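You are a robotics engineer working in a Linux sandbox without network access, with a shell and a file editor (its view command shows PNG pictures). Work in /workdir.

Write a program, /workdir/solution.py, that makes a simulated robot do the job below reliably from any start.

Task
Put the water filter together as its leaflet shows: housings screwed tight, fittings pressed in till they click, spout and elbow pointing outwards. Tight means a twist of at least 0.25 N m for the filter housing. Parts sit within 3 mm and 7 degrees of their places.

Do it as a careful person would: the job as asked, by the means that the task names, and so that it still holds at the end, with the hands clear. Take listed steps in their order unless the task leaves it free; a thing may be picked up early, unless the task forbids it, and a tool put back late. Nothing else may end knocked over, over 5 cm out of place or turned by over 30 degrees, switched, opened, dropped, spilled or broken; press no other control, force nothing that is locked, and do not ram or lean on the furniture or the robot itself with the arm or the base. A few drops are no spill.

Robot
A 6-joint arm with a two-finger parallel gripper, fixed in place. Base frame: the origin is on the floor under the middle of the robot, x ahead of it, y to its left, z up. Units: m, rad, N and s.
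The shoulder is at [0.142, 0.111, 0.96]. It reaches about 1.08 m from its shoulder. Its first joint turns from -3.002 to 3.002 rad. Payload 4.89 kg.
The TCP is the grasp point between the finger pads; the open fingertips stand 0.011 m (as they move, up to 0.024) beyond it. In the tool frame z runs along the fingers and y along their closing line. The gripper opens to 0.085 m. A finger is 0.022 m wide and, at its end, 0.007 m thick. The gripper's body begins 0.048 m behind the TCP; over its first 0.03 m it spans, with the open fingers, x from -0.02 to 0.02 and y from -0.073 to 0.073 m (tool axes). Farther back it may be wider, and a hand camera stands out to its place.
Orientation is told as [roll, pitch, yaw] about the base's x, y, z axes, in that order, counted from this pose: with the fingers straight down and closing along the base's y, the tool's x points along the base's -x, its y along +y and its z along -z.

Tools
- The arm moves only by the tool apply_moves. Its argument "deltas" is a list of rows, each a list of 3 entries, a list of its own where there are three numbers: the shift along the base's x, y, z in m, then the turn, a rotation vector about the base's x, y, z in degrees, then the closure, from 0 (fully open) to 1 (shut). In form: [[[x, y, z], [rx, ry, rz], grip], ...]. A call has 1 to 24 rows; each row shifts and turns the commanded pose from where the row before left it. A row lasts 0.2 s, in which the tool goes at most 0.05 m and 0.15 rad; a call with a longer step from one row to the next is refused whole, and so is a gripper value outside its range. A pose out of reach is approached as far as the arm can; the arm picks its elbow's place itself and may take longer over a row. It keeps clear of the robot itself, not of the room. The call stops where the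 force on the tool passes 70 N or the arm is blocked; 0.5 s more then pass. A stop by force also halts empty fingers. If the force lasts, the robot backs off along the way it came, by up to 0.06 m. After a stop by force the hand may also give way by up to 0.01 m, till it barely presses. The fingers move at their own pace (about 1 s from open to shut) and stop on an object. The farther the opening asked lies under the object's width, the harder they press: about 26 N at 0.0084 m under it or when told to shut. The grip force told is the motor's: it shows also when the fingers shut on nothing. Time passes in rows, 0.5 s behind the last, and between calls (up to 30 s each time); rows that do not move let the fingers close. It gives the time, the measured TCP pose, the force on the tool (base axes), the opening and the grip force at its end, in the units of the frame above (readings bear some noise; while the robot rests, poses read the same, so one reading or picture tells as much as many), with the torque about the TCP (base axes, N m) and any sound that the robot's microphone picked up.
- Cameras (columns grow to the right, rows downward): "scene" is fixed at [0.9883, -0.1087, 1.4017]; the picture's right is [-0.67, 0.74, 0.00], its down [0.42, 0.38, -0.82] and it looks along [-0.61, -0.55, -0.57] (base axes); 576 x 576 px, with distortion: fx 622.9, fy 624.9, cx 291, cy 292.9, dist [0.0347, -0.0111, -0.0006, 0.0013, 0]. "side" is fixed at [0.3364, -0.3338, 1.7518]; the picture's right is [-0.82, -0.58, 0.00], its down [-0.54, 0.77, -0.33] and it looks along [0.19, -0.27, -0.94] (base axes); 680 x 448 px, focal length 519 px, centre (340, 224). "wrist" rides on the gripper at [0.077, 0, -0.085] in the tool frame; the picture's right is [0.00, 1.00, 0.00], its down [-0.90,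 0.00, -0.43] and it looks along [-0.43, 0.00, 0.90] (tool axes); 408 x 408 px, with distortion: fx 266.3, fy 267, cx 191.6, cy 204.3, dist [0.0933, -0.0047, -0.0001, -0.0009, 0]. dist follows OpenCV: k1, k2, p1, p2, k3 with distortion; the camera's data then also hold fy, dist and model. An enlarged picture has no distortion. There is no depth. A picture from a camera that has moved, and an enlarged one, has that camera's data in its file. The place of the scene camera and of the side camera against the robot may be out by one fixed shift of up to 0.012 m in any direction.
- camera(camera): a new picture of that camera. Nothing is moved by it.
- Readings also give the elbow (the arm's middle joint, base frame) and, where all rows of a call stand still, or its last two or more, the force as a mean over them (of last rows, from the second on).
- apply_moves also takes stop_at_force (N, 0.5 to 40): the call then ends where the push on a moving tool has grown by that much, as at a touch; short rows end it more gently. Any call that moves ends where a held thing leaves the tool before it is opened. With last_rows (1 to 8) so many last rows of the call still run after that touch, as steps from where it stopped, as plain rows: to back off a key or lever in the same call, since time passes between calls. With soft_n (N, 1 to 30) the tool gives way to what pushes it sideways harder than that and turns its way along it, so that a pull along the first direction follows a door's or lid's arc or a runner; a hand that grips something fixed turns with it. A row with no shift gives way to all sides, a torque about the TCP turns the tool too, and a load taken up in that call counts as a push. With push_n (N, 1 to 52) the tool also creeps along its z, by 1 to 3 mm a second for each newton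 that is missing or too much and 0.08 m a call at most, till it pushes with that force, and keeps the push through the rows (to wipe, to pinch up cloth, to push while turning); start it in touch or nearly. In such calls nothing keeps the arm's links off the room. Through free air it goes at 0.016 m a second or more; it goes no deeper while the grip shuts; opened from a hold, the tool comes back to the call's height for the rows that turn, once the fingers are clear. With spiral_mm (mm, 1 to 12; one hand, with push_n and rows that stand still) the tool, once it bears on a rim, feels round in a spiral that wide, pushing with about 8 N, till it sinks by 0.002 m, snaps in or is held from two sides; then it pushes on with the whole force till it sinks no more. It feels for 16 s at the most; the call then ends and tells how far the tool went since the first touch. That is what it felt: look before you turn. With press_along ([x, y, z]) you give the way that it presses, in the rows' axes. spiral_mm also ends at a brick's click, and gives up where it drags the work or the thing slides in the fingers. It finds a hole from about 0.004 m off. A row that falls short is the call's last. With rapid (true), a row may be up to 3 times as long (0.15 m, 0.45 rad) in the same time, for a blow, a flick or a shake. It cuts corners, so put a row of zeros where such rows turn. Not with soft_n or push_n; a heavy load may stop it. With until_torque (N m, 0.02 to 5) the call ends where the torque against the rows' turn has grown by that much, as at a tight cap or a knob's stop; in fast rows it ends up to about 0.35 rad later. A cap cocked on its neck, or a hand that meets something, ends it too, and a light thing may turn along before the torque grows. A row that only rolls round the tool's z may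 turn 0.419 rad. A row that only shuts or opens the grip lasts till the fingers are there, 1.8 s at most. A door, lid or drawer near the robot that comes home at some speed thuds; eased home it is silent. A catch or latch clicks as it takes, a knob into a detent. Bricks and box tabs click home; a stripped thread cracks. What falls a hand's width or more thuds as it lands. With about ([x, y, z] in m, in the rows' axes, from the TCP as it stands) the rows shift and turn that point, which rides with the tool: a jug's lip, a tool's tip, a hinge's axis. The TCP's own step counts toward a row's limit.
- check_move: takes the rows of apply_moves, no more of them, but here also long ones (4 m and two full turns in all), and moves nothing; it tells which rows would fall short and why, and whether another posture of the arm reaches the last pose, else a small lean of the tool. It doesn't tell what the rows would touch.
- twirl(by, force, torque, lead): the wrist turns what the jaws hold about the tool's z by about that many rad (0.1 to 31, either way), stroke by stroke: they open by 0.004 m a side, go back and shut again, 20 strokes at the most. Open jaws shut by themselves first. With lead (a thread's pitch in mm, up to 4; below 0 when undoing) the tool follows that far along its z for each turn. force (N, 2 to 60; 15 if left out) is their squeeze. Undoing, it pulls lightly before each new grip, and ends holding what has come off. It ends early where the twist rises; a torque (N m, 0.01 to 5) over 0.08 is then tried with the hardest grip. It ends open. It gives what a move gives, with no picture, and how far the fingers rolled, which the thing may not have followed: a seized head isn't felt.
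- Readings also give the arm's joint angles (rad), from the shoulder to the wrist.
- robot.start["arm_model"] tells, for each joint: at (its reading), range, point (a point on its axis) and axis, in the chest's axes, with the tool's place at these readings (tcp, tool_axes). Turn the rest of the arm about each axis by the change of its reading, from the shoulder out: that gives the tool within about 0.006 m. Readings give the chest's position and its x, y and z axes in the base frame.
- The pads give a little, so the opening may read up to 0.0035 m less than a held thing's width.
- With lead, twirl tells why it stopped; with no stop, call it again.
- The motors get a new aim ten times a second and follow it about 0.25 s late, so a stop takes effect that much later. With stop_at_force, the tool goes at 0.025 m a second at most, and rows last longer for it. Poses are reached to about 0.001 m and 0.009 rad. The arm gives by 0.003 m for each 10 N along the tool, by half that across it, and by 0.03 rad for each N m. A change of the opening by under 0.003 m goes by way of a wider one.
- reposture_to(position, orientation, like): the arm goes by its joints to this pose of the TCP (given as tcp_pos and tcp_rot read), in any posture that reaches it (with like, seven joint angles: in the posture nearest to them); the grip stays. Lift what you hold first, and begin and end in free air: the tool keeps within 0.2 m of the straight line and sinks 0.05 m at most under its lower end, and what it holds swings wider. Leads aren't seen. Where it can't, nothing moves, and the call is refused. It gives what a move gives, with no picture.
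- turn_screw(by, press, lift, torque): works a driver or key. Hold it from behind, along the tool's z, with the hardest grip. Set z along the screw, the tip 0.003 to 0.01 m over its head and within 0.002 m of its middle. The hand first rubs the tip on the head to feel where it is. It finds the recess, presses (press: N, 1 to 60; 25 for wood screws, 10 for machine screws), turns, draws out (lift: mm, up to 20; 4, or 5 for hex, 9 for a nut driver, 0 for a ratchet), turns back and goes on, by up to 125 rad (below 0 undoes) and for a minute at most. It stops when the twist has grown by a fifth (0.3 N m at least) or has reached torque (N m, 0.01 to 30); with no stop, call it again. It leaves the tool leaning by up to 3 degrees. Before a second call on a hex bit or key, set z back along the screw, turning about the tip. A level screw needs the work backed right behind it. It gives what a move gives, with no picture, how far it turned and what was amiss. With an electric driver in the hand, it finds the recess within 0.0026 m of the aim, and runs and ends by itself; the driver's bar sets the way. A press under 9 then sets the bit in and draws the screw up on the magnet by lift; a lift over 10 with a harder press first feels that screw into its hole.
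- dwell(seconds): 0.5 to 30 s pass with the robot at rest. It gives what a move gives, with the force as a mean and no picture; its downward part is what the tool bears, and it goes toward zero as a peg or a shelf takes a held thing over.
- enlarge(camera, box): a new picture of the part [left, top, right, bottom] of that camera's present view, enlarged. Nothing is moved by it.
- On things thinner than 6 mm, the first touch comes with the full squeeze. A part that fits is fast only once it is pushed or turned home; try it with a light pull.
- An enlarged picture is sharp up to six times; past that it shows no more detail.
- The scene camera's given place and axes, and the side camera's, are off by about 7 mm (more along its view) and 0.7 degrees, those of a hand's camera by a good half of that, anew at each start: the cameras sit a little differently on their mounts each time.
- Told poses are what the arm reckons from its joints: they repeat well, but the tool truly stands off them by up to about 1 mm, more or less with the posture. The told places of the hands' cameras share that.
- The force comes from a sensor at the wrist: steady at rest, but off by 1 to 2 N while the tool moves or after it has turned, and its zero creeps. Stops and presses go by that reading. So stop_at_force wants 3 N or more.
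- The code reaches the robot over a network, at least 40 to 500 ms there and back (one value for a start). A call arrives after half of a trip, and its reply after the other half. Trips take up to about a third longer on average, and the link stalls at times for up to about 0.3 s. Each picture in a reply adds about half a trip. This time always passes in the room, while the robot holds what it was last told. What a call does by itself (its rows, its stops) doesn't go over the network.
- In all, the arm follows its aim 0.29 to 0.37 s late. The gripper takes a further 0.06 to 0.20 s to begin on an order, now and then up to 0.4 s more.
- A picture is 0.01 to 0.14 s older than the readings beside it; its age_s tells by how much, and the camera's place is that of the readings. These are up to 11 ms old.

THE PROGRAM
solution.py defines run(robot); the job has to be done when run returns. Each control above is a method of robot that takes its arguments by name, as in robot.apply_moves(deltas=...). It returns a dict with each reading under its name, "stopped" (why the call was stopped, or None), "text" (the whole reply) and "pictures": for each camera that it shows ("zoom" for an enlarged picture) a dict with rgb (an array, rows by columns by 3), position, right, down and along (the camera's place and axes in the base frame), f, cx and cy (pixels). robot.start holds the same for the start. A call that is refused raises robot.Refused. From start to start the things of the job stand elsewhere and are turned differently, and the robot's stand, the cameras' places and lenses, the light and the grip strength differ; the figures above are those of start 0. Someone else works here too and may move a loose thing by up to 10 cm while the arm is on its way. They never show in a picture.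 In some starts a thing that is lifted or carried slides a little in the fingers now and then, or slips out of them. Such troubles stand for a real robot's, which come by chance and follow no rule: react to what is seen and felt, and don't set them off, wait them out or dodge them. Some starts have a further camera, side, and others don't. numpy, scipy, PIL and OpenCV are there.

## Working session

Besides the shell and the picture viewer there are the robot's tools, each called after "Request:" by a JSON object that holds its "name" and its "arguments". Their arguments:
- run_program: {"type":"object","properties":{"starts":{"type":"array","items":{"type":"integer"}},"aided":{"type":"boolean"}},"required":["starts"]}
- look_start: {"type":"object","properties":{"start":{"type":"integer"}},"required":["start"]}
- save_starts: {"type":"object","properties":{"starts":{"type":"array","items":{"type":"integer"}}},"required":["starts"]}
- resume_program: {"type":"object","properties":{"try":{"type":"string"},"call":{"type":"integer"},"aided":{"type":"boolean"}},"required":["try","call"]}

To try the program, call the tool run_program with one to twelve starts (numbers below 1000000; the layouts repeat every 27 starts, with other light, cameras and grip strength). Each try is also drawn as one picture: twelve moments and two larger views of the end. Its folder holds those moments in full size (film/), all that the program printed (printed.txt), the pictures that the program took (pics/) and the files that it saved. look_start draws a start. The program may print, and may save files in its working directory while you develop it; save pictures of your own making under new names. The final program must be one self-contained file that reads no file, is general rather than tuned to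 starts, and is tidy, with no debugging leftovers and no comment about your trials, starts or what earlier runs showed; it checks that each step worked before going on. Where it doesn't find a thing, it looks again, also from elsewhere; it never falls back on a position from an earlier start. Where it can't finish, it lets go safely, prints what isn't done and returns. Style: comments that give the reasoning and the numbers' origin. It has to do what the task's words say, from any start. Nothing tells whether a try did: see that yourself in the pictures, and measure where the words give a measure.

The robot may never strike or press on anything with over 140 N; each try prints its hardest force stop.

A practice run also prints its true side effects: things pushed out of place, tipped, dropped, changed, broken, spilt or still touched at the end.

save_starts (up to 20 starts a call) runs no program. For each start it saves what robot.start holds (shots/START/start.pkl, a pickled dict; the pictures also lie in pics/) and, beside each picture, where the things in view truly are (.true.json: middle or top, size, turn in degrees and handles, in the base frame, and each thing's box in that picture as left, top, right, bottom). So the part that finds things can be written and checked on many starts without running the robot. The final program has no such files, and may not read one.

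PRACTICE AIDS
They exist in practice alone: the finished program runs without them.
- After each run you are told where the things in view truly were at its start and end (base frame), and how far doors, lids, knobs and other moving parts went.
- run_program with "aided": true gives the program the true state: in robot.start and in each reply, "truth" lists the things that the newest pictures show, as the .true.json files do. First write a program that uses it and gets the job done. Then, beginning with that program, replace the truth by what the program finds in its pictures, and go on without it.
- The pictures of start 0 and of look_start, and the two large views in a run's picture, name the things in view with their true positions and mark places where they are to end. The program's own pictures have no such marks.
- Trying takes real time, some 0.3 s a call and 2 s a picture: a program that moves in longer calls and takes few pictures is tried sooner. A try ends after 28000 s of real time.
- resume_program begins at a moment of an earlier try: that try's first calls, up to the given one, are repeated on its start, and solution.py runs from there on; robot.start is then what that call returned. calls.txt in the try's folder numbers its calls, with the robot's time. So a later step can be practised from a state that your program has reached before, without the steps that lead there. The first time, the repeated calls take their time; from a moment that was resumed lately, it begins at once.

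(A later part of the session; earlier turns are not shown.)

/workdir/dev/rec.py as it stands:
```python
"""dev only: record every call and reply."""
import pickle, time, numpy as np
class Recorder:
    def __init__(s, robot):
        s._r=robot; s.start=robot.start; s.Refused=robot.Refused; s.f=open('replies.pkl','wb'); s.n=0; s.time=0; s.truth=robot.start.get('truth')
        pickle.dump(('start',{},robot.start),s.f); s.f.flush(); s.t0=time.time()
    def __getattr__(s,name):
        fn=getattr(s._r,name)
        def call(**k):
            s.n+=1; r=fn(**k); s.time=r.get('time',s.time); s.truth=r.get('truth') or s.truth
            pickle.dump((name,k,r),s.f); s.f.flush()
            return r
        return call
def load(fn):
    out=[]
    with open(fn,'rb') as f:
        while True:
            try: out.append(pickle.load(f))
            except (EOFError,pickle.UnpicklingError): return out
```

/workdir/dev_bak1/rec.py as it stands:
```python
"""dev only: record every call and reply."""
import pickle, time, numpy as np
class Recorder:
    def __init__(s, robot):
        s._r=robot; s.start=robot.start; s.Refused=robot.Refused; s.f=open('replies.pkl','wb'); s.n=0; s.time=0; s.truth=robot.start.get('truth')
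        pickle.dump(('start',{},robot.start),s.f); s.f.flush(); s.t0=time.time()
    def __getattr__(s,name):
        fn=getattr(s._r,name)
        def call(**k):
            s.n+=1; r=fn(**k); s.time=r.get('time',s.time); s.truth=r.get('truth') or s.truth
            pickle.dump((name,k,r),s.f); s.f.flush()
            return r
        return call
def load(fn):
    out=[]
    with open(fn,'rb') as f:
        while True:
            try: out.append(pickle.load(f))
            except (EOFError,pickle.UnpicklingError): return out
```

```bash
cd /workdir/dev; cat p3_arm.py; cat devrun.py; cat t_sum.sh; cat t_pics.py; ls /workdir/runs | tail -12
```

```text
# --------------------------------------------------------------------------
# The hand and the arm
# --------------------------------------------------------------------------

FULL_OPEN = 0.0853
DOWN = np.diag([-1.0, 1.0, -1.0, 1.0])  # the tool's axes with the fingers straight down
# The hand camera in the tool frame, as the task gives it: its columns are the
# picture's right, its down and its line of sight.
CAMERA = frame((0.077, 0, -0.0844), pitch=-25.44 * DEG) @ frame(yaw=90 * DEG)
PAD_HALF, PAD_LENGTH = 11 * MM, 37.5 * MM
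# Two lamps hang on the wall over the leaflet. To the touch each is a ball of 0.175 m,
# to which 0.035 m are added because their place is reckoned from the rack's.
LAMP_AT, LAMP_RADIUS = (-0.21, 0.555, 0.56), 0.21


def fingertip(opening):
    """How far the fingertips stand beyond the TCP. They swing on links of 57 mm,
    from 24 mm when shut to 11 mm when open."""
    return 24 * MM - (57 * MM - math.sqrt((57 * MM) ** 2 - (opening / 2 - 5.5 * MM) ** 2))


def finger_pieces(opening):
    """Corner points (mm) of one finger, and the (y, z) ends of its two links."""
    inner, tip = opening / 2 / MM, fingertip(opening) / MM
    driver = (np.interp(opening, (0, 0.043, 0.085), (55, 63, 64)),
              np.interp(opening, (0, 0.043, 0.085), (-64, -74, -86)))
    knuckle, heel = (inner + 6, tip - 43), (inner + 21, tip - 50)
    return inner, tip, [(knuckle, (12.7, -78), 13), (heel, driver, 7), (knuckle, heel, 7)]


@lru_cache(maxsize=None)
def hand_balls(opening):
    """The hand as balls (x, y, z, radius) in the tool frame, measured from
    pictures. The bulky pieces carry a margin of 3 mm in their radius."""
    inner, tip, links = finger_pieces(opening)
    across = (-11, -5.5, 0, 5.5, 11)
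    pieces = [(lattice(across, (inner, inner + 7.5), tip - np.arange(0, 38, 6.2)), 0),
              (lattice(across, (inner + 13.5,), tip - np.arange(6, 44, 6.2)), 0)]
    for start, end, half in links:
        pieces += [(lattice((-half, 0, half), (y,), (z,)), 8)
                   for y, z in np.linspace(start, end, 3 if start[1] - end[1] < 10 else 6)]
    pieces += [(points * (1, -1, 1), radius) for points, radius in pieces]
    pieces += [(lattice((-12, 0, 12), (-16, -8, 0, 8, 16), (-53,)), 4),  # palm
               (lattice((-10, 10), (-30, 30), (-70, -84)), 12),
               (circle(30, -105, count=12), 11),
               (lattice((0,), (0,), range(-135, -261, -25)), 43),  # body and flange
               (lattice((-54, -42), (-16, 0, 16), (-86, -103, -120)), 6),  # cable box
               (lattice((50, 62), (0,), (-108,)), 11),  # camera and its bracket
               (place(CAMERA, lattice((-11, 0, 11), (-11, 0, 11), (-24, -12, -1))), 6)]
    return np.vstack([np.column_stack([points, np.full(len(points), radius * MM)])
                      for points, radius in pieces])


@lru_cache(maxsize=None)
def sweep(width, play, back=0.0):
    """The hand's balls when it grips that width, is open by the play, and has backed out."""
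    opened = hand_balls(width + 2 * play)
    return np.unique(np.vstack([hand_balls(width), opened, opened - (0, 0, back, 0)]), axis=0)


@lru_cache(maxsize=None)
def hand_solids(opening):
    """The fingers and their links as solids, for what they hide from the camera."""
    inner, tip, links = finger_pieces(opening)
    pieces = [lattice((-12, 12), (inner + 0.5, inner + 14), (tip + 1, tip - 45))]
    pieces += [np.vstack([lattice((-half - 7, half + 7), (y - 6, y + 7), (z - 7, z + 7))
                          for y, z in (start, end)]) for start, end, half in links]
    return [Solid(points * (1, side, 1)) for points in pieces for side in (1, -1)]


class Linkage:
    """Closed-form kinematics of the arm, in the posture that it starts in: three
    parallel joints in an upright plane, then two wrist joints."""

    def __init__(self, start):
        model = start['arm_model']
        points = np.array(model['point']) + start['chest position']
        side, forward = np.array(model['axis'][1]), -np.array(model['axis'][5])
        tcp = np.add(model['tcp'], start['chest position'])
        self.shoulder = points[0]
        flat = [point - side * ((point - points[0]) @ side) for point in points]
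        self.upper, self.fore = norm(flat[3] - flat[1]), norm(flat[4] - flat[3])
        self.offset = (points[5] - points[0]) @ side
        self.neck = (points[6] - points[5]) @ forward
        self.hand = (tcp - points[5]) @ np.array(model['tool_axes'])[:, 2]
        self.limits = np.delete(np.array(model['range']), 2, axis=0) + (0.08, -0.08)
        # check_move reports the robot's own body beyond these, and the hand meeting the
        # forearm. A straighter elbow gives way too easily, and the wrist is singular at 0.
        self.limits[[0, 2, 4]] = (-1.8, 1.9), (0.2, 2.45), (0.35, 2.5)
        self.lamp = None

    def joints(self, pose):
        """The joint angles for a tool pose, or None if it is out of reach."""
        along = pose[:3, 2]
        wrist = pose[:3, 3] - self.hand * along - self.shoulder
        distance = math.hypot(wrist[0], wrist[1])
        if distance < 0.25:
            return None
        pan = heading(wrist) - math.asin(self.offset / distance)
        c, s = math.cos(pan), math.sin(pan)
        ahead, aside = along[0] * c + along[1] * s, along[1] * c - along[0] * s
        pitch = math.atan2(-ahead, -along[2])
        x = wrist[0] * c + wrist[1] * s - self.neck * math.cos(pitch)
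        z = wrist[2] + self.neck * math.sin(pitch)
        bend = (x * x + z * z - self.upper ** 2 - self.fore ** 2) / (2 * self.upper * self.fore)
        if abs(bend) > 1:
            return None
        elbow = math.acos(bend)
        lift = math.atan2(x, z) - math.atan2(self.fore * math.sin(elbow), self.upper + self.fore * bend)
        neck = np.array([c * math.cos(pitch), s * math.cos(pitch), -math.sin(pitch)])
        roll = math.atan2(neck @ pose[:3, 1], -neck @ pose[:3, 0])
        return np.array([pan, lift, elbow, lift + elbow - pitch, math.acos(aside), roll])

    def margin(self, pose, angles):
        """How far a posture lies inside its limits. check_move also has the arm meet the
        body where the upper arm leans back (the sooner the more it is turned left), where
        the forearm ends low and near, and where the tool is drawn far in. The wrist and
        the hand, as balls of 0.09 m, keep off the lamps, which reach upwards from `lamp`."""
        if angles is None:
            return -math.inf
        pan, lift, elbow = angles[:3]
        out = self.upper * math.sin(lift) + self.fore * math.sin(lift + elbow)
        up = self.upper * math.cos(lift) + self.fore * math.cos(lift + elbow)
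        margins = [(angles - self.limits[:, 0]).min(), (self.limits[:, 1] - angles).min(),
                   lift + 0.42 - 0.22 * max(0.0, pan), math.hypot(out, up + 0.2) - 0.325,
                   norm((pose[:3, 3] - self.shoulder)[:2]) - 0.27]
        if self.lamp is not None:
            for back in (0.085, self.hand):
                x, y, z = pose[:3, 3] - back * pose[:3, 2] - self.lamp
                margins.append(math.hypot(x, y, min(z, 0)) - LAMP_RADIUS - 0.09)
        return min(margins)

    def allowed(self, pose, least=0.0):
        """As joints(), but None also where the margin is under `least`."""
        angles = self.joints(pose)
        return angles if self.margin(pose, angles) >= least else None

    def skeleton(self, angles):
        """The elbow, the forearm's end, the wrist's first bend, and two axes."""
        pan, lift, elbow, wrist = angles[:4]
        ahead = np.array([math.cos(pan), math.sin(pan), 0])
        side = np.array([-ahead[1], ahead[0], 0])
        joint = self.shoulder + self.upper * (ahead * math.sin(lift) + UP * math.cos(lift))
        end = joint + self.fore * (ahead * math.sin(lift + elbow) + UP * math.cos(lift + elbow))
        neck = ahead * math.cos(lift + elbow - wrist) - UP * math.sin(lift + elbow - wrist)
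        return joint, end, end + self.offset * side, side, neck

    def pose(self, angles):
        _, _, bend, side, neck = self.skeleton(angles)
        along = side * math.cos(angles[4]) - np.cross(neck, side) * math.sin(angles[4])
        across = np.cross(neck, along) * math.sin(angles[5]) - neck * math.cos(angles[5])
        pose = frame(bend + self.neck * neck + self.hand * along)
        pose[:3, :3] = np.column_stack([across, np.cross(along, across), along])
        return pose

    def balls(self, angles):
        """The forearm and wrist as balls: links of 40 mm radius, with 12 mm to spare."""
        joint, end, bend, side, neck = self.skeleton(angles)
        points = np.vstack([np.linspace(joint, end, 9), np.linspace(end - 0.015 * side, bend, 5),
                            np.linspace(bend - 0.012 * neck, bend + self.neck * neck, 4)])
        return np.column_stack([points, np.full(len(points), 52 * MM)])


class Obstacles:
    """Things on the bench as upright columns with rounded box footprints. Nothing
    overhangs in this model, so a pose that is free stays free when raised."""

    def __init__(self):
        self.rows, self.owners = [], []

    def add(self, pose, half_x, half_y, radius, top, bore=0.0, owner=None):
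        yaw = heading(pose[:3, 0])
        self.rows.append((pose[0, 3], pose[1, 3], math.cos(yaw), math.sin(yaw),
                          half_x, half_y, radius, top, bore))
        self.owners.append(owner)

    def add_thing(self, thing):
        for solid in thing.kind.solids:
            points = place(thing.pose, solid.points)
            top = points[:, 2].max()
            if solid.axis is not None and abs(thing.pose[2, :3] @ solid.axis) > 0.98:
                middle = place(thing.pose, solid.centre)
                radius = norm((points - middle)[:, :2], axis=1).max()
                self.add(frame(middle), 0, 0, radius, top, solid.bore, thing)
            else:
                (x, y), size, angle = cv2.minAreaRect((points[:, :2] / MM).astype(np.float32))
                self.add(at_mm(x, y, yaw=angle * DEG), size[0] * MM / 2, size[1] * MM / 2, 0, top,
                         owner=thing)

    @cached_property
    def table(self):
        return np.array(self.rows, np.float32).reshape(-1, 9)

    def outside(self, points, near=slice(None)):
        """For each column and point, how far the point lies beside it and over it."""
        x, y, cos, sin, half_x, half_y, radius, top, bore = self.table[near].T[:, :, None]
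        points = points.astype(np.float32)
        dx, dy = points[:, 0] - x, points[:, 1] - y
        u, v = np.abs(dx * cos + dy * sin) - half_x, np.abs(dy * cos - dx * sin) - half_y
        out = np.hypot(np.maximum(u, 0), np.maximum(v, 0)) + np.minimum(np.maximum(u, v), 0)
        return np.where(bore > 0, np.maximum(out - radius, bore - out), out - radius), points[:, 2] - top

    def gaps(self, balls):
        """The least distance of the balls from each column, up to 40 mm."""
        x, y, _, _, half_x, half_y, radius, top, _ = self.table.T
        low = (balls[:, :3] - balls[:, 3:]).min(axis=0) - 40 * MM
        high = (balls[:, :3] + balls[:, 3:]).max(axis=0) + 40 * MM
        size = np.hypot(half_x, half_y) + radius
        near = ((top > low[2]) & (x + size > low[0]) & (x - size < high[0])
                & (y + size > low[1]) & (y - size < high[1]))
        gaps = np.full(len(top), 40 * MM)
        if near.any():
            out, over = self.outside(balls, near)
            distance = (np.hypot(np.maximum(out, 0), np.maximum(over, 0))
                        + np.minimum(np.maximum(out, over), 0) - balls[:, 3])
            gaps[near] = np.minimum(distance.min(axis=1), 40 * MM)
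        return gaps

    def gap(self, balls):
        return self.gaps(balls).min(initial=40 * MM)

    def sunk(self, points):
        """How far each point would have to rise to rest on the bench or on a column that
        it is well (3 mm) within."""
        out, over = self.outside(points)
        return np.maximum(np.where(out < -3 * MM, -over, -1).max(axis=0), TABLE - points[:, 2])


def moved_balls(pose, balls):
    return np.column_stack([place(pose, balls[:, :3]), balls[:, 3]])


def over_table(balls):
    return (balls[:, 2] - balls[:, 3]).min() - TABLE


class Arm:
    """Moves the robot and keeps track of the tool's pose.

    The tool follows commanded steps more closely (0.3 mm) than its readings
    tell (0.5 mm), so the pose is the sum of the steps, set right by each hand
    picture, whose camera pose is the finest reading there is."""

    def __init__(self, robot):
        self.robot, self.reply = robot, robot.start
        self.linkage = Linkage(robot.start)
        self.pose = self.measured()
        self.closure = 0.0
        self.mount, self.gains = np.eye(4), np.ones(3)
        self.heard = ''

    def measured(self):
        pose = frame(self.reply['tcp_pos'])
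        pose[:3, :3] = Rotation.from_euler('xyz', self.reply['tcp_rot']).as_matrix()
        return pose @ DOWN

    @property
    def opening(self):
        return round(self.reply['opening'], 3)

    def take(self, reply):
        """Note a reply and return why its call was stopped, or None. After a stop the
        arm's own aim is where it stands."""
        self.reply = reply
        self.heard += ' ' + str(reply.get('heard', ''))
        fell_short = 'out of reach' in reply['text']
        if reply['stopped'] or fell_short:
            self.pose = self.measured()
        if fell_short and not reply['stopped']:
            raise Trouble('the arm does not reach there')
        return reply['stopped']

    def follow(self, poses, **options):
        """Go through the poses, a row each. Returns why it stopped, or None."""
        for first in range(0, len(poses), 24):
            rows = []
            for pose in poses[first:first + 24]:
                rows.append([(pose[:3, 3] - self.pose[:3, 3]).tolist(),
                             (turn_between(self.pose, pose) / DEG).tolist(), self.closure])
                self.pose = pose
            stopped = self.take(self.robot.apply_moves(deltas=rows, **options))
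            if stopped:
                return stopped
        return None

    @staticmethod
    def line(start, end, stride=40 * MM):
        """Rows along a straight line, within the limits of 0.05 m and 0.15 rad."""
        shift, turn = end[:3, 3] - start[:3, 3], turn_between(start, end)
        count = math.ceil(max(norm(shift) / stride, norm(turn) / 0.148, 0.5))
        return [twist(shift * k / count, turn * k / count, start[:3, 3]) @ start
                for k in range(1, count + 1)]

    def swing(self, first, last):
        """Rows along a straight line in joint space, which never leaves the reach."""
        count = 1
        while True:
            poses = [self.linkage.pose(angles) for angles in np.linspace(first, last, count + 1)]
            worst = max(max(norm(b[:3, 3] - a[:3, 3]) / 0.047, norm(turn_between(a, b)) / 0.142)
                        for a, b in zip(poses, poses[1:]))
            if worst <= 1:
                return poses[1:]
            count = max(count + 1, int(count * worst))

    def move(self, pose, stride=40 * MM):
        stopped = self.follow(self.line(self.pose, pose, stride))
        if stopped:
            raise Trouble(stopped)

    def feel(self, pose, force, stride=2 * MM):
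        """Go straight towards a pose until the push grows by `force`; True if it did.
        The arm stops 0.25 s late, which adds about 4 N for each millimetre of stride."""
        return bool(self.follow(self.line(self.pose, pose, stride) + [pose] * 2, stop_at_force=force))

    def set_opening(self, opening):
        """Set the opening that the fingers go to with the next rows."""
        self.closure = float(np.clip(1 - opening / FULL_OPEN, 0, 1))

    def fingers(self, opening):
        self.set_opening(opening)
        self.follow([self.pose])

    def body(self, pose, angles, load):
        """Balls of the hand with its load, and of the arm."""
        return moved_balls(pose, load), self.linkage.balls(angles)

    def raised(self, pose, z):
        """The pose at the height z and its joint angles, moved in or out as far as
        the arm's reach needs it."""
        linkage = self.linkage
        inwards = unit((linkage.shoulder - pose[:3, 3]) * (1, 1, 0))
        least = np.clip(linkage.margin(pose, linkage.joints(pose)), -1, 0) - 0.01
        for pull in sorted(np.arange(-15, 21) * 10 * MM, key=abs):
            high = shifted(pose, (z - pose[2, 3]) * UP + pull * inwards)
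            angles = linkage.allowed(high, least)
            if angles is not None:
                return high, angles
        return None, None

    def route(self, goal, obstacles, load, wary=None):
        """Rows that go up, across and down to the goal, no higher than it takes to
        keep 15 mm from everything, or None. `wary` holds further obstacles that
        count only on the way across."""
        def gap(pose, *sets):
            angles = self.linkage.allowed(pose, least)
            if angles is None:
                return -1.0
            hand, arm = self.body(pose, angles, load)
            return min(over_table(hand), *(found.gap(balls) for found in sets for balls in (hand, arm)))

        def upright_or_free(low, high):
            return (norm((high - low)[:2, 3]) < 1 * MM
                    or all(gap(pose, obstacles) > min(3 * MM, gap(low, obstacles) - 0.5 * MM)
                           for pose in self.line(low, high, 15 * MM)))

        start = self.pose
        # The ends may lie a little outside the limits; the way between them no farther.
        margins = [self.linkage.margin(end, self.linkage.joints(end)) for end in (start, goal)]
        least = np.clip(min(margins), -1, 0) - 0.02
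        for z in np.arange(min(start[2, 3], goal[2, 3]), 1.25, 15 * MM):
            (rise, first), (drop, last) = (self.raised(end, max(z, end[2, 3])) for end in (start, goal))
            if rise is None or drop is None:
                continue
            across = self.swing(first, last)
            checks = [rise, drop] + [self.linkage.pose(angles)
                                     for angles in np.linspace(first, last, 2 * len(across) + 1)]
            if (all(gap(pose, obstacles, wary or obstacles) >= 15 * MM for pose in checks)
                    and upright_or_free(start, rise) and upright_or_free(goal, drop)):
                # Rows of rest keep the lagging arm from cutting corners, and let it settle.
                up = self.line(start, rise) + [rise] if rise[2, 3] - start[2, 3] > 2 * MM else []
                down = [drop] + self.line(drop, goal) if drop[2, 3] - goal[2, 3] > 2 * MM else []
                rows = (up + across + down)[:-1] + [goal] * 3
                return [pose for a, b in zip([start] + rows, rows) for pose in self.line(a, b, 0.0495)]
        return None

    def enlarged(self, x, y, half):
        box = [int(x - half), int(y - half), int(x + half), int(y + half)]
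        return self.robot.enlarge(camera='wrist', box=box)['pictures']['zoom']

    def picture(self, target=None, span=None):
        """A hand picture `span` wide about a target. With no span it is the whole
        view, pieced together from four enlarged quarters for their finer detail."""
        lens = self.robot.start['pictures']['wrist']
        size = lens['rgb'].shape[0]
        if span is None:
            half = size // 4 + 3
            picture = mosaic([self.enlarged(x, y, half) for x in (half, size - half) for y in (half, size - half)])
        else:
            local = place(inv(self.pose @ CAMERA @ self.mount), target)
            middle = np.array([lens['cx'], lens['cy']]) + lens['f'] * local[:2] / local[2]
            half = int(np.clip(lens['f'] * span / local[2], size / 6, size) / 2)
            picture = self.enlarged(*np.clip(middle, half, size - half).astype(int), half)
        view = View(picture, self.mount, self.gains)
        self.pose = view.told @ inv(CAMERA)
        view.hand = [(solid, self.pose) for solid in hand_solids(self.opening)]
        return view
"""dev only: runs main with logging against the truth, and state snapshots."""
import sys,time,pickle,os,traceback; sys.path.insert(0,'/workdir/dev')
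import main; from main import *
from rec import Recorder
NAMES={'spout':'swan neck spout','valve':'valve spindle','seal':'housing seal','bung':'cartridge bung','housing':'filter housing'}
class Ctx: job=None; truth=None; r=None; log=None; t0=0
def say(*a):
    Ctx.log.write('%4d %4.0f '%(Ctx.r.n,Ctx.r.time)+' '.join(str(x) for x in a)+'\n'); Ctx.log.flush()
def f(v,k=1e3): return '['+' '.join('%.1f'%(x*k) for x in np.ravel(v))+']'
def vs(kind,pose):
    T=[t for t in (Ctx.r.truth or []) if t['name']==NAMES.get(kind.name,kind.name)]
    if not T or pose is None: return ''
    c=place(pose,kind.centre); t=min(T,key=lambda t:norm(c-t['centre']))
    return 'err'+f(c-t['centre'])+' tilt %.0f/%.0f'%(tilt(pose)/DEG,t['tilt'])
def state():
    j=Ctx.job; b=j.bench; h=j.handler; al=[b.base,b.rack,b.rods]+b.things
    return dict(n=Ctx.r.n,poses=[t.pose for t in al],mounted=[t.mounted for t in al],held=al.index(b.held) if b.held else None,in_hand=h.in_hand,first_fit=h.first_fit,
        middle=h.move.hold.middle if h.move else None,mount=j.arm.mount,gains=j.arm.gains,pose=j.arm.pose,closure=j.arm.closure,opening=j.arm.opening)
def snap(tag,**k):
    with open('states.pkl','ab') as o: pickle.dump(dict(state(),tag=tag,**k),o)
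def wrap_(cls,name,after=None,before=None):
    fn=getattr(cls,name)
    def w(s,*a,**k):
        b=before(s,*a,**k) if before else None
        try: r=fn(s,*a,**k)
        except Trouble as e:
            if not hasattr(e,'seen'): e.seen=1; say('TROUBLE in',name,e); snap('trouble')
            raise
        if after: after(s,r,b,*a,**k)
        return r
    setattr(cls,name,w)
scores=[]
def install():
    m0=main.match; e0=main.edge_match
    def match_(*a,**k):
        r=m0(*a,**k); scores.append(r); return r
    def edge_(*a,**k):
        r=e0(*a,**k)
        if sys._getframe(1).f_code.co_name!='match': scores.append(r)
        return r
    main.match=match_; main.edge_match=edge_
    best=lambda:'best %.2f'%max([s for s,_ in scores],default=0)
    clear=lambda *a,**k:scores.clear()
    wrap_(Arm,'picture',lambda s,r,b,*a,**k:snap('picture',caller=sys._getframe(2).f_code.co_name))
    wrap_(Bench,'explore',lambda s,r,b:[say('mount',f(s.arm.mount[:3,3]))]+[say('INIT',t.kind.name,'LOST' if t.pose is None else f(t.centre)+vs(t.kind,t.pose)) for t in [s.base]+s.things])
    wrap_(Bench,'search',lambda s,r,b,*a,**k:say('search; lost:',[t.kind.name for t in s.lost()]))
    wrap_(Bench,'check',lambda s,r,b,*a:r and say('check lost',[t.kind.name for t in r]))
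    wrap_(Bench,'study',lambda s,r,b,t:say('study',t.kind.name,r is not None,best(),'moved'+f(place(r,t.kind.centre)-b)+vs(t.kind,r) if r is not None else f(b)),lambda s,t:(clear(),t.centre)[1])
    wrap_(Bench,'follow_base',lambda s,r,b:say('  base',best(),f((s.base.pose-b)[:2,3]),'%.1f'%(turn_between(b,s.base.pose)[2]/DEG),vs(BASE,s.base.pose)),lambda s:(clear(),s.base.pose)[1])
    def pre_take(s,t,m):
        say('take',t.kind.name,'cost %.1f'%m.cost,'%d,%d,%d,%.0f'%(*m.hold.family[:3],m.hold.family[3]*1e3),'lean %.0f,%.0f'%tuple(tilt(e.pose@m.hold.tool@DOWN)/DEG for e in (m.source,m.target)),'play',m.source.play,'->',m.seat and (m.seat.fixture.kind.name,f(m.seat.offset[:3,3]))); clear()
    wrap_(Handler,'take',lambda s,r,b,t,m:say('  hover',f((t.pose-m.source.pose)[:2,3]),'open %.1f/%.1f'%(s.arm.reply['opening']*1e3,m.hold.grip.width*1e3),'settle',f(place(s.arm.pose@s.in_hand,t.kind.centre)-t.centre),f(turn_between(t.pose,s.arm.pose@s.in_hand),1/DEG),'score %.2f'%scores[-1][0],vs(t.kind,s.arm.pose@s.in_hand)),pre_take)
    wrap_(Handler,'watch',lambda s,r,b:say('  watch',best(),'slid',f(place(s.arm.pose@s.in_hand,s.kind.centre)-place(s.arm.pose@b,s.kind.centre)),f(turn_between(s.arm.pose@b,s.arm.pose@s.in_hand),1/DEG),'open %.1f'%(s.arm.reply['opening']*1e3),vs(s.kind,s.arm.pose@s.in_hand)),lambda s:(clear(),s.in_hand)[1])
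    wrap_(Handler,'sight',lambda s,r,b,*a:say('  sight',f(r[:2])))
    wrap_(Handler,'press',lambda s,r,b,home,force:say('  press',force,'left',f((s.arm.pose-home)[:3,3]),'F',f(s.arm.reply['ft_force'],1),repr(s.arm.heard.split()[-3:])))
    wrap_(Handler,'screw')
    wrap_(Arm,'take',lambda s,r,b,reply:'strokes' in reply and say('  twirl',reply.get('fingers rolled'),reply['strokes'],r,'z %.1f'%(reply['tcp_pos'][2]*1e3-b*1e3),reply.get('heard','')),lambda s,reply:s.pose[2,3])
    for n in ('bring','set_in','line_up','let_go','give_back'): wrap_(Handler,n)
    t0=main.refine
    wrap_(Job,'inspect',lambda s,r,b,t,seat:say('  inspect ok',best(),vs(t.kind,t.pose)),clear)
    wrap_(Job,'advance'); wrap_(Handler,'shove',lambda s,r,b,t,tool,shift:say('  dragged',t.kind.name,f(shift),f(t.centre-b)),lambda s,t,*a:t.centre)
    wrap_(Job,'mount',lambda s,r,b,k,seat:(say('MOUNT',k.name,r,'real %.0f'%(time.time()-Ctx.t0)),snap('mounted')),lambda s,k,seat:snap('begin'))
    i0=Job.__init__
    def init(s,robot): i0(s,robot); Ctx.job=s
    Job.__init__=init
def begin(robot):
    Ctx.r=Recorder(robot); Ctx.log=open('log.txt','w'); Ctx.t0=time.time(); install(); return Ctx.r
def full(robot,limit=None):
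    r=begin(robot)
    if limit:
        s0=main.steps; main.steps=lambda b:list(s0(b))[limit if isinstance(limit,slice) else slice(limit)]
    try: main.run(r)
    except Exception: say(traceback.format_exc()); print(traceback.format_exc()[-600:])
    print('sim %.0f real %.0f'%(r.time,time.time()-Ctx.t0))
def resumed(robot,run,call,limit=None):
    from rec import load
    S=[s for s in load(f'/workdir/runs/{run}/states.pkl') if s['n']==call][-1]
    first=load(f'/workdir/runs/{run}/replies.pkl')[0][2]
    r=begin(robot); now=r.start; r.start=first
    j=Job(r); j.arm.reply=now; b=j.bench
    for t,p,m in zip([b.base,b.rack,b.rods]+b.things,S['poses'],S['mounted']): t.pose,t.mounted=p,m
    j.arm.mount,j.arm.gains,j.arm.pose,j.arm.closure=S['mount'],S['gains'],S['pose'],S['closure']
    r.n=call; j.arm.linkage.lamp=place(b.rack.pose,LAMP_AT)
    try:
        for k,seat in list(steps(b))[sum(S['mounted']):limit]:
            if not j.mount(k,seat): break
        j.persist(j.stand_clear)
    except Exception: say(traceback.format_exc()); print(traceback.format_exc()[-600:])
# usage: t_sum.sh run : troubles, slides and repeated presses
for d in /workdir/runs/$1_start*; do echo "== $(basename $d)"; awk '/ take /{t=$4" "$5; n=0} /TROUBLE|check lost|dragged|Traceback|Error/{print} / press /{ if ($0 ~ / press (4|6|8|10)[ .]/) n++; if(n==3) print $1, "3+ presses", t} /watch/{split($0,a,"slid \\["); split(a[2],b,"[] ]"); if (b[1]^2+b[2]^2+b[3]^2>6) print}' $d/log.txt | sed 's/  */ /g' | cut -c1-140; done
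"""t_pics.py run call call ... : the pictures with believed outlines"""
from tools import *
run=sys.argv[1]; ims=[]
for c in sys.argv[2:]:
    plain=c.endswith('p'); c=int(c.rstrip('p'))
    calls=[s['n'] for s in load(f'/workdir/runs/{run}/states.pkl') if s['tag']=='picture']; c=min(calls,key=lambda n:abs(n-c))
    v=view_at(run,c); S=v.S; kinds=[BASE,RACK,RODS]+LOOSE; items=[]
    for i,(k,p) in enumerate(zip(kinds,S['poses'])):
        if i==S['held']: p=S['pose']@S['in_hand']
        if p is not None and not plain: items.append((k,p))
    im=draw(v,items); im=cv2.resize(im,(440,440),interpolation=cv2.INTER_AREA); cv2.putText(im,'%d %s'%(c,S['caller']),(4,14),0,.5,(0,255,0)); ims.append(im)
sheet(ims,3)
028_start39
028_start40
028_start41
028_start42
029_start41
029_start42
029_start43
029_start54
029_start55
029_start56
029_start57
029_start58
```

```bash
cd /workdir; grep -n "" runs/029_start41/log.txt | sed -n '/spout/,$p' | head -120 | cut -c1-220; sed -n 610,622p runs/029_start41/calls.txt | cut -c1-300
```

```text
1:  47   91 study spout True best 0.82 moved[0.7 -0.5 -0.8]
2:  47   91 search; lost: []
3:  62  121 search; lost: []
4:  62  121 mount [-0.6 -0.8 -3.2]
5:  62  121 INIT filter base [408.0 -708.6 771.0]err[1.0 0.4 -0.0] tilt 0/0
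6:  62  121 INIT housing [244.0 -562.9 808.5]err[0.0 0.1 -0.5] tilt 0/0
7:  62  121 INIT housing [242.5 -755.2 808.5]err[0.5 -0.2 -0.5] tilt 0/0
8:  62  121 INIT housing [250.6 -655.7 808.5]err[0.6 0.3 -0.5] tilt 0/0
9:  62  121 INIT sediment cartridge [557.4 -564.9 789.0]err[0.4 0.1 -0.0] tilt 0/0
10:  62  121 INIT carbon cartridge [579.8 -624.8 789.0]err[0.8 0.2 -0.0] tilt 0/0
11:  62  121 INIT mineral cartridge [646.7 -679.1 789.0]err[0.7 -0.1 -0.0] tilt 0/0
12:  62  121 INIT spout block [655.4 -824.2 755.0]
13:  62  121 INIT spout [620.0 -820.6 846.4]
14:  62  121 INIT pressure meter [204.9 -487.7 759.5]err[0.9 0.3 -0.5] tilt 0/0
15:  62  121 INIT valve [498.4 -443.6 757.0]
16:  62  121 INIT flush stopper [432.8 -431.6 756.0]err[0.8 0.4 -0.0] tilt 0/0
17:  62  121 INIT inlet elbow [348.7 -440.6 749.4]err[0.7 0.4 0.4] tilt 90/90
18:  62  121 INIT bung [610.5 -455.7 749.5]err[0.5 0.3 0.5] tilt 0/0
19:  62  121 INIT bung [711.4 -572.7 749.5]err[0.4 0.3 0.5] tilt 0/0
20:  62  121 INIT bung [579.5 -699.9 749.5]err[0.5 0.1 0.5] tilt 0/0
21:  62  121 INIT seal [564.4 -822.7 742.8]err[0.4 0.3 -0.2] tilt 0/0
22:  62  121 INIT seal [247.8 -885.8 742.8]err[-0.2 0.2 -0.2] tilt 0/0
23:  62  121 INIT seal [718.5 -727.6 742.8]err[0.5 0.4 -0.2] tilt 0/0
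24:  66  135 study seal True best 0.93 moved[0.2 0.6 0.0]err[0.0 0.8 -0.2] tilt 0/0
25:  66  135 take seal cost 1.8 0,0,0,0 lean 0,0 play 0.006 -> ('filter base', '[-88.0 27.0 28.0]')
26:  74  150   hover [-0.2 -0.3] open 54.4/54.5 settle [-0.1 -0.0 0.0] [-0.2 0.4 0.3] score 0.85 err[0.7 0.5 -1.2] tilt 0/0
27:  77  158   watch best 0.84 slid [0.0 0.0 0.0] [0.0 0.0 0.0] open 54.4 err[0.4 0.0 -0.1] tilt 0/1
28:  78  158   sight [0.4 -0.3]
29:  80  166   press 4 left [-0.7 -0.3 -0.0] F [0.0 0.2 0.0] []
30:  84  173   sight [-0.1 -0.0]
31:  84  173   inspect ok best 0.84 err[0.7 0.5 -0.3] tilt 0/0
32:  84  173 MOUNT seal True real 206
33:  89  188 study seal True best 0.90 moved[-0.1 0.2 0.0]err[0.4 0.7 -0.2] tilt 0/0
34:  89  188 take seal cost 3.1 0,0,-22,10 lean 22,22 play 0.006 -> ('filter base', '[0.0 27.0 28.0]')
35:  97  201   hover [-0.2 -0.4] open 54.8/54.5 settle [0.7 -0.4 -0.0] [-0.4 0.2 -0.2] score 0.88 err[0.9 -0.1 -1.3] tilt 0/1
36: 100  208   watch best 0.85 slid [0.0 0.0 0.0] [0.0 0.0 0.0] open 54.8 err[0.7 0.1 -0.5] tilt 0/0
37: 101  208   sight [-0.0 -0.1]
38: 103  216   press 4 left [-0.7 -0.1 -0.4] F [0.0 -0.2 0.4] []
39: 107  223   sight [0.3 -0.3]
40: 107  223   inspect ok best 0.86 err[1.0 -0.1 -0.3] tilt 0/0
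41: 107  223 MOUNT seal True real 248
42: 111  233 study seal True best 0.88 moved[-0.6 0.2 -0.0]err[-0.2 0.4 -0.2] tilt 0/0
43: 116  247 study spout True best 0.88 moved[0.2 0.2 -0.2]
44: 116  247 take spout cost 1.8 1,180,53,0 lean 39,37 play 0.006 -> ('spout block', '[0.0 0.0 15.8]')
45: 124  267   hover [-0.6 0.2] open 11.8/12.0 settle [0.7 0.4 0.0] [-0.1 -0.0 -0.2] score 0.71 
46: 127  274   watch best 0.77 slid [-2.5 2.9 -0.8] [1.9 1.7 0.3] open 11.8 
47: 128  274   sight [-0.5 0.4]
48: 130  281   press 6 left [-0.5 0.4 12.1] F [-0.1 -1.1 0.5] []
49: 132  283   watch best 0.77 slid [0.0 0.0 0.0] [0.0 0.0 0.0] open 11.8 
50: 133  283   sight [-0.3 0.1]
51: 135  291   press 6 left [-0.4 0.2 -2.5] F [0.7 -0.1 1.2] []
52: 142  308 study seal True best 0.94 moved[0.6 -0.1 0.0]err[0.4 0.3 -0.2] tilt 0/0
53: 142  308 take seal cost 3.1 0,0,22,-10 lean 22,22 play 0.006 -> ('filter base', '[88.0 27.0 28.0]')
54: 151  327   hover [-0.4 0.0] open 54.8/54.5 settle [0.2 0.2 0.0] [0.3 0.5 0.3] score 0.84 err[0.2 0.5 -1.2] tilt 1/0
55: 154  333   watch best 0.89 slid [0.0 0.0 0.0] [0.0 0.0 0.0] open 54.8 err[0.9 -0.2 -1.2] tilt 0/1
56: 155  333   sight [0.0 -0.2]
57: 157  342   press 4 left [-0.5 0.1 -0.2] F [0.2 -0.5 0.9] []
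58: 161  348   sight [-0.2 -0.1]
59: 161  348   inspect ok best 0.89 err[0.3 0.3 -0.3] tilt 0/0
60: 161  348 MOUNT seal True real 354
61: 166  359 study sediment cartridge True best 0.57 moved[0.0 0.1 -0.0]err[0.4 0.2 -0.0] tilt 0/0
62: 166  359 take sediment cartridge cost 0.0 0,0,0,0 lean 0,0 play 0.006 -> ('filter base', '[-88.0 27.0 47.8]')
63: 174  376   hover [-0.2 0.6] open 36.6/38.0 settle [-0.4 -0.3 0.0] [-0.6 -0.3 0.1] score 0.85 err[-0.2 0.6 0.0] tilt 1/0
64: 177  382   watch best 0.76 slid [0.0 0.0 0.0] [0.0 0.0 0.0] open 36.6 err[0.6 0.3 -0.0] tilt 0/1
65: 178  382   sight [0.3 -0.1]
66: 180  390   press 6 left [-0.3 0.2 -0.1] F [0.0 0.7 0.0] []
67: 184  396   sight [0.4 -0.1]
68: 184  396   inspect ok best 0.74 err[-0.3 0.5 -0.2] tilt 0/0
69: 184  396 MOUNT sediment cartridge True real 390
70: 189  410 study carbon cartridge True best 0.84 moved[-0.1 0.0 0.0]err[0.7 0.2 -0.0] tilt 0/0
71: 189  410 take carbon cartridge cost 0.0 0,0,0,0 lean 0,0 play 0.006 -> ('filter base', '[0.0 27.0 47.8]')
72: 197  427   hover [-0.2 0.3] open 37.7/38.0 settle [-0.2 0.3 0.0] [-0.8 -0.6 -0.3] score 0.81 err[0.2 0.8 0.0] tilt 1/0
73: 200  433   watch best 0.75 slid [0.0 0.0 0.0] [0.0 0.0 0.0] open 37.7 err[-0.3 1.3 -0.4] tilt 0/1
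74: 201  433   sight [-0.0 0.1]
75: 203  440   press 6 left [-0.2 0.0 0.5] F [0.4 0.2 1.1] []
76: 207  447   sight [0.3 0.1]
77: 207  447   inspect ok best 0.79 err[-0.0 0.9 -0.2] tilt 0/0
78: 207  447 MOUNT carbon cartridge True real 429
79: 211  457 study mineral cartridge True best 0.90 moved[0.1 -0.2 0.0]err[0.8 -0.2 -0.0] tilt 0/0
80: 211  457 take mineral cartridge cost 0.1 0,0,-8,0 lean 8,8 play 0.006 -> ('filter base', '[88.0 27.0 47.8]')
81: 220  474   hover [-0.1 0.7] open 36.6/38.0 settle [-0.4 -0.5 -0.0] [-0.3 -0.2 0.0] score 0.80 err[0.2 -0.0 -0.0] tilt 0/0
82: 223  479   watch best 0.79 slid [0.0 0.0 0.0] [0.0 0.0 0.0] open 36.6 err[0.5 0.3 -0.2] tilt 0/0
83: 224  479   sight [0.1 -0.2]
84: 226  486   press 6 left [-0.7 0.2 0.4] F [0.2 -0.5 -0.4] []
85: 230  492   sight [0.4 0.0]
86: 230  492   inspect ok best 0.87 err[0.3 0.3 -0.2] tilt 0/0
87: 230  492 MOUNT mineral cartridge True real 459
88: 235  508 study bung True best 0.97 moved[0.2 0.0 0.0]err[0.6 0.3 0.5] tilt 0/0
89: 235  508 take bung cost 0.9 0,0,0,0 lean 0,0 play 0.006 -> ('sediment cartridge', '[0.0 0.0 89.0]')
90: 243  523   hover [0.1 0.1] open 21.8/21.8 settle [-0.1 0.1 0.0] [0.1 0.1 -0.3] score 0.94 err[0.6 0.5 -0.5] tilt 0/0
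91: 246  529   watch best 0.74 slid [0.0 0.0 0.0] [0.0 0.0 0.0] open 21.8 err[0.7 0.0 0.4] tilt 0/0
92: 247  529   sight [0.8 0.2]
93: 249  536   press 8 left [-0.8 -0.1 -0.9] F [-0.3 0.1 0.8] []
94: 253  542   sight [1.0 0.4]
95: 253  542   inspect ok best 0.94 err[-0.3 0.5 0.3] tilt 0/0
96: 253  542 MOUNT bung True real 494
97: 257  552 study bung True best 0.96 moved[0.3 0.2 -0.0]err[0.8 0.3 0.5] tilt 0/0
98: 257  552 take bung cost 1.0 0,0,0,0 lean 0,0 play 0.006 -> ('carbon cartridge', '[0.0 0.0 89.0]')
99: 265  568   hover [-0.2 0.1] open 21.8/21.8 settle [-0.3 -0.3 0.0] [0.2 0.2 -0.0] score 0.93 err[0.3 0.1 -0.5] tilt 0/0
100: 268  574   watch best 0.75 slid [0.0 0.0 0.0] [0.0 0.0 0.0] open 21.8 err[0.3 -0.1 -0.6] tilt 0/1
101: 269  574   sight [0.3 -0.0]
102: 271  581   press 8 left [-0.5 0.3 -0.9] F [-0.2 0.4 0.7] []
103: 275  587   sight [0.3 0.1]
104: 275  587   inspect ok best 0.94 err[-0.0 -0.1 0.3] tilt 0/0
105: 275  587 MOUNT bung True real 524
106: 279  598 study bung True best 0.98 moved[-0.0 -0.0 -0.0]err[0.5 0.2 0.5] tilt 0/0
107: 279  598 take bung cost 1.4 0,0,0,-10 lean 0,0 play 0.006 -> ('mineral cartridge', '[0.0 0.0 89.0]')
108: 287  612   hover [0.0 0.0] open 21.5/21.8 settle [-0.2 -0.2 -0.0] [0.1 -0.0 0.1] score 0.95 err[0.3 0.1 -0.5] tilt 0/0
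109: 289  618 TROUBLE in bring stopped in row 13: the held thing left the tool; the commanded pose is now the measured one
110: 300  628 search; lost: ['bung']
111: 335  685 study bung True best 0.93 moved[0.0 0.3 0.0]err[0.4 0.2 0.5] tilt 62/61
112: 335  685 search; lost: []
113: 340  698   base best 0.78 [0.2 -0.0] 0.1 err[1.2 0.4 -0.0] tilt 0/0
114: 345  711 study bung True best 0.94 moved[-0.4 -0.2 0.0]err[-0.0 0.0 0.5] tilt 62/61
115: 345  711 take bung cost 2.2 0,0,38,-10 lean 24,38 play 0.006 -> ('mineral cartridge', '[0.0 0.0 89.0]')
116: 353  728   hover [0.2 0.4] open 21.8/21.8 settle [0.2 0.2 0.0] [-0.1 0.0 -0.0] score 0.94 err[0.5 0.6 0.5] tilt 62/61
117: 356  736   watch best 0.86 slid [0.3 -0.0 -5.9] [-0.0 0.3 1.5] open 21.8 err[0.6 -0.2 -5.4] tilt 0/1
118: 357  736   sight [-0.0 -0.2]
119: 359  744 TROUBLE in press it met nothing where its seat should be
120: 361  751 TROUBLE in bring stopped in row 22: the held thing left the tool; the commanded pose is now the measured one
610 1498.3 s apply_moves
611 1498.7 s enlarge
612 1499.3 s enlarge
613 1500.8 s apply_moves
614 1506.7 s apply_moves
615 1510.0 s apply_moves
616 1512.1 s apply_moves
617 1512.5 s enlarge
618 1514.5 s apply_moves
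619 1516.4 s apply_moves
620 1519.4 s apply_moves
621 1519.7 s enlarge
622 1520.3 s enlarge
```

```bash
cd /workdir; sed -n '120,400p' runs/029_start41/log.txt | awk '$1>500 && $1<720' | cut -c1-220; cd dev; cat > x.py <<'E'
from rec import load
R=load('/workdir/runs/029_start41/replies.pkl')
print(len(R))
for r in R:
    pass
for i in range(596,622):
    name,args,rep=R[i][:3]
    print(i,name,str({k:v for k,v in args.items() if k!='deltas'})[:60], len(args.get('deltas',[])), rep.get('stopped'), rep.get('opening'),rep.get('finger_force'),rep.get('ft_force'),rep.get('tcp_pos'),rep.get('heard'))
E
python x.py
```

```text
 502 1160   hover [-0.3 -0.5] open 55.9/56.3 settle [0.2 0.4 0.0] [0.6 0.2 -0.0] score 0.81 err[0.5 0.3 -0.5] tilt 1/0
 503 1225   twirl 12.462 7 the twist at the wrist rose to the torque asked for z -6.3 
 510 1241   base best 0.73 [0.3 0.0] -0.5 err[0.2 0.5 -0.0] tilt 0/0
 512 1245   sight [-0.2 -0.0]
 512 1245   inspect ok best 0.86 err[0.3 0.0 -0.5] tilt 0/0
 512 1245 MOUNT housing True real 1061
 516 1256 study pressure meter True best 0.95 moved[0.2 0.4 -0.0]err[1.1 0.7 -0.5] tilt 0/0
 516 1256 take pressure meter cost 0.4 0,0,-8,-4 lean 8,8 play 0.006 -> ('filter base', '[-55.0 -40.0 29.0]')
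 524 1274   hover [-0.3 0.0] open 32.9/33.0 settle [-0.4 -0.1 0.0] [0.2 0.1 0.1] score 0.81 err[0.4 0.6 -0.5] tilt 0/0
 527 1282   watch best 0.90 slid [0.0 0.0 0.0] [0.0 0.0 0.0] open 32.9 err[0.3 0.5 -0.7] tilt 0/0
 528 1282   sight [-0.2 -0.2]
 530 1290   press 10 left [-0.1 0.0 -0.5] F [0.1 0.0 0.7] ['snap']
 534 1296   sight [-0.0 0.1]
 534 1296   inspect ok best 0.88 err[0.8 -0.2 -0.5] tilt 0/0
 534 1296 MOUNT pressure meter True real 1103
 539 1310 study flush stopper True best 0.88 moved[0.2 -0.1 -0.0]err[1.0 0.4 -0.0] tilt 0/0
 539 1310 take flush stopper cost 1.5 0,0,-15,-4 lean 15,15 play 0.006 -> ('filter base', '[0.0 -40.0 29.0]')
 547 1329   hover [-0.0 0.2] open 18.1/18.4 settle [0.3 0.0 0.0] [0.1 -0.0 0.3] score 0.83 err[0.3 0.5 0.0] tilt 0/1
 550 1337   watch best 0.76 slid [0.0 0.0 0.0] [0.0 0.0 0.0] open 18.1 err[0.9 -0.3 0.2] tilt 0/1
 551 1337   sight [-0.2 -0.0]
 553 1345   press 10 left [-0.6 -0.4 -0.3] F [0.3 -0.7 0.1] ['snap']
 557 1351   sight [-0.4 0.2]
 557 1351   inspect ok best 0.80 err[0.5 0.6 -0.0] tilt 0/0
 557 1351 MOUNT flush stopper True real 1144
 561 1361 study valve True best 0.87 moved[0.1 -0.3 0.0]
 561 1361 take valve cost 1.0 0,0,-8,-4 lean 8,8 play 0.006 -> ('filter base', '[55.0 -40.0 29.0]')
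 569 1378   hover [-0.2 -0.0] open 26.3/27.0 settle [0.1 -1.1 -0.0] [0.0 -0.0 0.6] score 0.74 
 573 1389   watch best 0.72 slid [0.0 0.0 0.0] [0.0 0.0 0.0] open 26.3 
 574 1389   sight [-0.3 0.4]
 576 1396   press 10 left [0.6 -0.0 -0.3] F [1.1 -1.9 0.6] ['snap']
 580 1404   sight [-0.7 0.0]
 580 1404   inspect ok best 0.87 
 580 1404 MOUNT valve True real 1185
 585 1419 study spout True best 0.71 moved[-0.1 0.5 -1.6]
 585 1419 take spout cost 1.3 0,180,-38,0 lean 39,38 play 0.006 -> ('rack', '[156.0 0.0 6.8]')
 594 1455   hover [-0.1 -0.1] open 11.8/12.0 settle [0.0 -0.5 -0.2] [-0.3 -0.2 0.1] score 0.84 
 598 1465   watch best 0.61 slid [-0.1 0.5 -13.6] [0.5 0.1 0.1] open 11.8 
 599 1465   sight [0.1 -0.7]
 601 1472   press 6 left [-0.2 -0.0 -2.5] F [0.3 0.1 1.3] []
 607 1486 study spout True best 0.77 moved[-1.3 9.8 -4.9]
 607 1486 take spout cost 0.4 0,0,-8,0 lean 1,8 play 0.015 -> ('filter base', '[110.0 -40.0 29.0]')
 617 1512   hover [0.5 0.8] open 11.8/12.0 settle [-0.3 -0.1 0.0] [0.0 -0.2 -0.1] score 0.90 
 618 1514 TROUBLE in bring the fingers are empty
 629 1526 check lost ['inlet elbow']
 633 1537 study spout False best 0.47 [243.4 -375.8 748.6]
 637 1556 study inlet elbow False best 0.18 [321.1 -596.6 803.0]
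 641 1564 study inlet elbow False best 0.15 [339.7 -597.6 796.7]
 645 1572 study inlet elbow False best 0.11 [337.3 -605.5 805.4]
 645 1572 search; lost: ['spout', 'inlet elbow']
 680 1628 study spout False best 0.39 [456.2 -936.1 748.6]
 684 1639 study spout False best 0.66 [318.5 -759.8 762.1]
 688 1662 study inlet elbow False best 0.32 [326.5 -612.3 798.8]
 688 1662 search; lost: ['spout', 'inlet elbow']
1896
596 apply_moves {} 24 None 0.0118 29.3 [2.0, 0.3, -2.0] [0.2891, -0.4817, 0.9353] None
597 apply_moves {} 2 None 0.0118 29.4 [2.1, -0.2, -1.6] [0.2891, -0.4817, 0.9355] None
598 enlarge {'camera': 'wrist', 'box': [0, 0, 408, 408]} 0 None None None None None None
599 enlarge {'camera': 'wrist', 'box': [108, 0, 276, 168]} 0 None None None None None None
600 apply_moves {'stop_at_force': 6} 3 None 0.0118 29.0 [0.0, 0.7, -1.2] [0.2894, -0.4825, 0.938] None
601 apply_moves {'stop_at_force': 6} 22 stopped in row 18: the force on the tool changed by as much as was asked; the commanded pose now lies on the row's line, as far along as the tool got 0.0118 28.7 [0.3, 0.1, 1.3] [0.2895, -0.4824, 0.9177] None
602 apply_moves {} 1 None 0.0189 0.0 [0.4, 0.2, 0.3] [0.2895, -0.4824, 0.9177] None
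603 apply_moves {} 7 None 0.0189 0.0 [0.6, 0.0, -0.5] [0.2897, -0.4826, 0.9854] None
604 apply_moves {} 18 None 0.0189 0.0 [-4.1, 0.2, -0.4] [0.4091, -0.4244, 0.9938] None
605 enlarge {'camera': 'wrist', 'box': [53, 12, 331, 290]} 0 None None None None None None
606 apply_moves {} 18 None 0.0189 0.1 [0.1, 1.5, -1.8] [0.2569, -0.576, 0.9942] None
607 enlarge {'camera': 'wrist', 'box': [53, 12, 331, 290]} 0 None None None None None None
608 apply_moves {} 1 None 0.0422 0.1 [-0.1, 1.9, -1.4] [0.257, -0.576, 0.9941] None
609 apply_moves {} 24 None 0.0422 0.0 [-7.4, -1.0, 2.5] [0.2867, -0.4789, 0.9662] None
610 apply_moves {} 3 None 0.0422 0.1 [-7.4, -1.3, 2.0] [0.2878, -0.4731, 0.965] None
611 enlarge {'camera': 'wrist', 'box': [0, 0, 408, 408]} 0 None None None None None None
612 enlarge {'camera': 'wrist', 'box': [43, 52, 343, 352]} 0 None None None None None None
613 apply_moves {} 1 None 0.0422 0.1 [-7.9, -1.2, 3.3] [0.2868, -0.4729, 0.9652] None
614 apply_moves {'stop_at_force': 5} 24 None 0.0422 0.1 [0.8, 1.0, 0.9] [0.2868, -0.4733, 0.9171] None
615 apply_moves {'stop_at_force': 5} 11 None 0.0422 0.0 [-0.3, -0.2, 0.1] [0.2868, -0.4731, 0.8994] None
616 apply_moves {} 1 None 0.0118 31.5 [-0.5, -0.2, -0.4] [0.2868, -0.473, 0.8995] None
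617 enlarge {'camera': 'wrist', 'box': [0, 14, 394, 408]} 0 None None None None None None
618 apply_moves {} 4 None 0.0019 0.0 [-0.1, -0.6, -1.0] [0.2865, -0.4706, 0.9188] None
619 apply_moves {} 1 None 0.0422 0.0 [-0.2, -0.7, -1.2] [0.2865, -0.4706, 0.9188] thud, thud, thud, thud
620 apply_moves {} 9 None 0.0422 0.0 [-0.3, -0.5, -1.0] [0.2876, -0.4542, 1.0045] None
621 enlarge {'camera': 'wrist', 'box': [0, 0, 210, 210]} 0 None None None None None None
```

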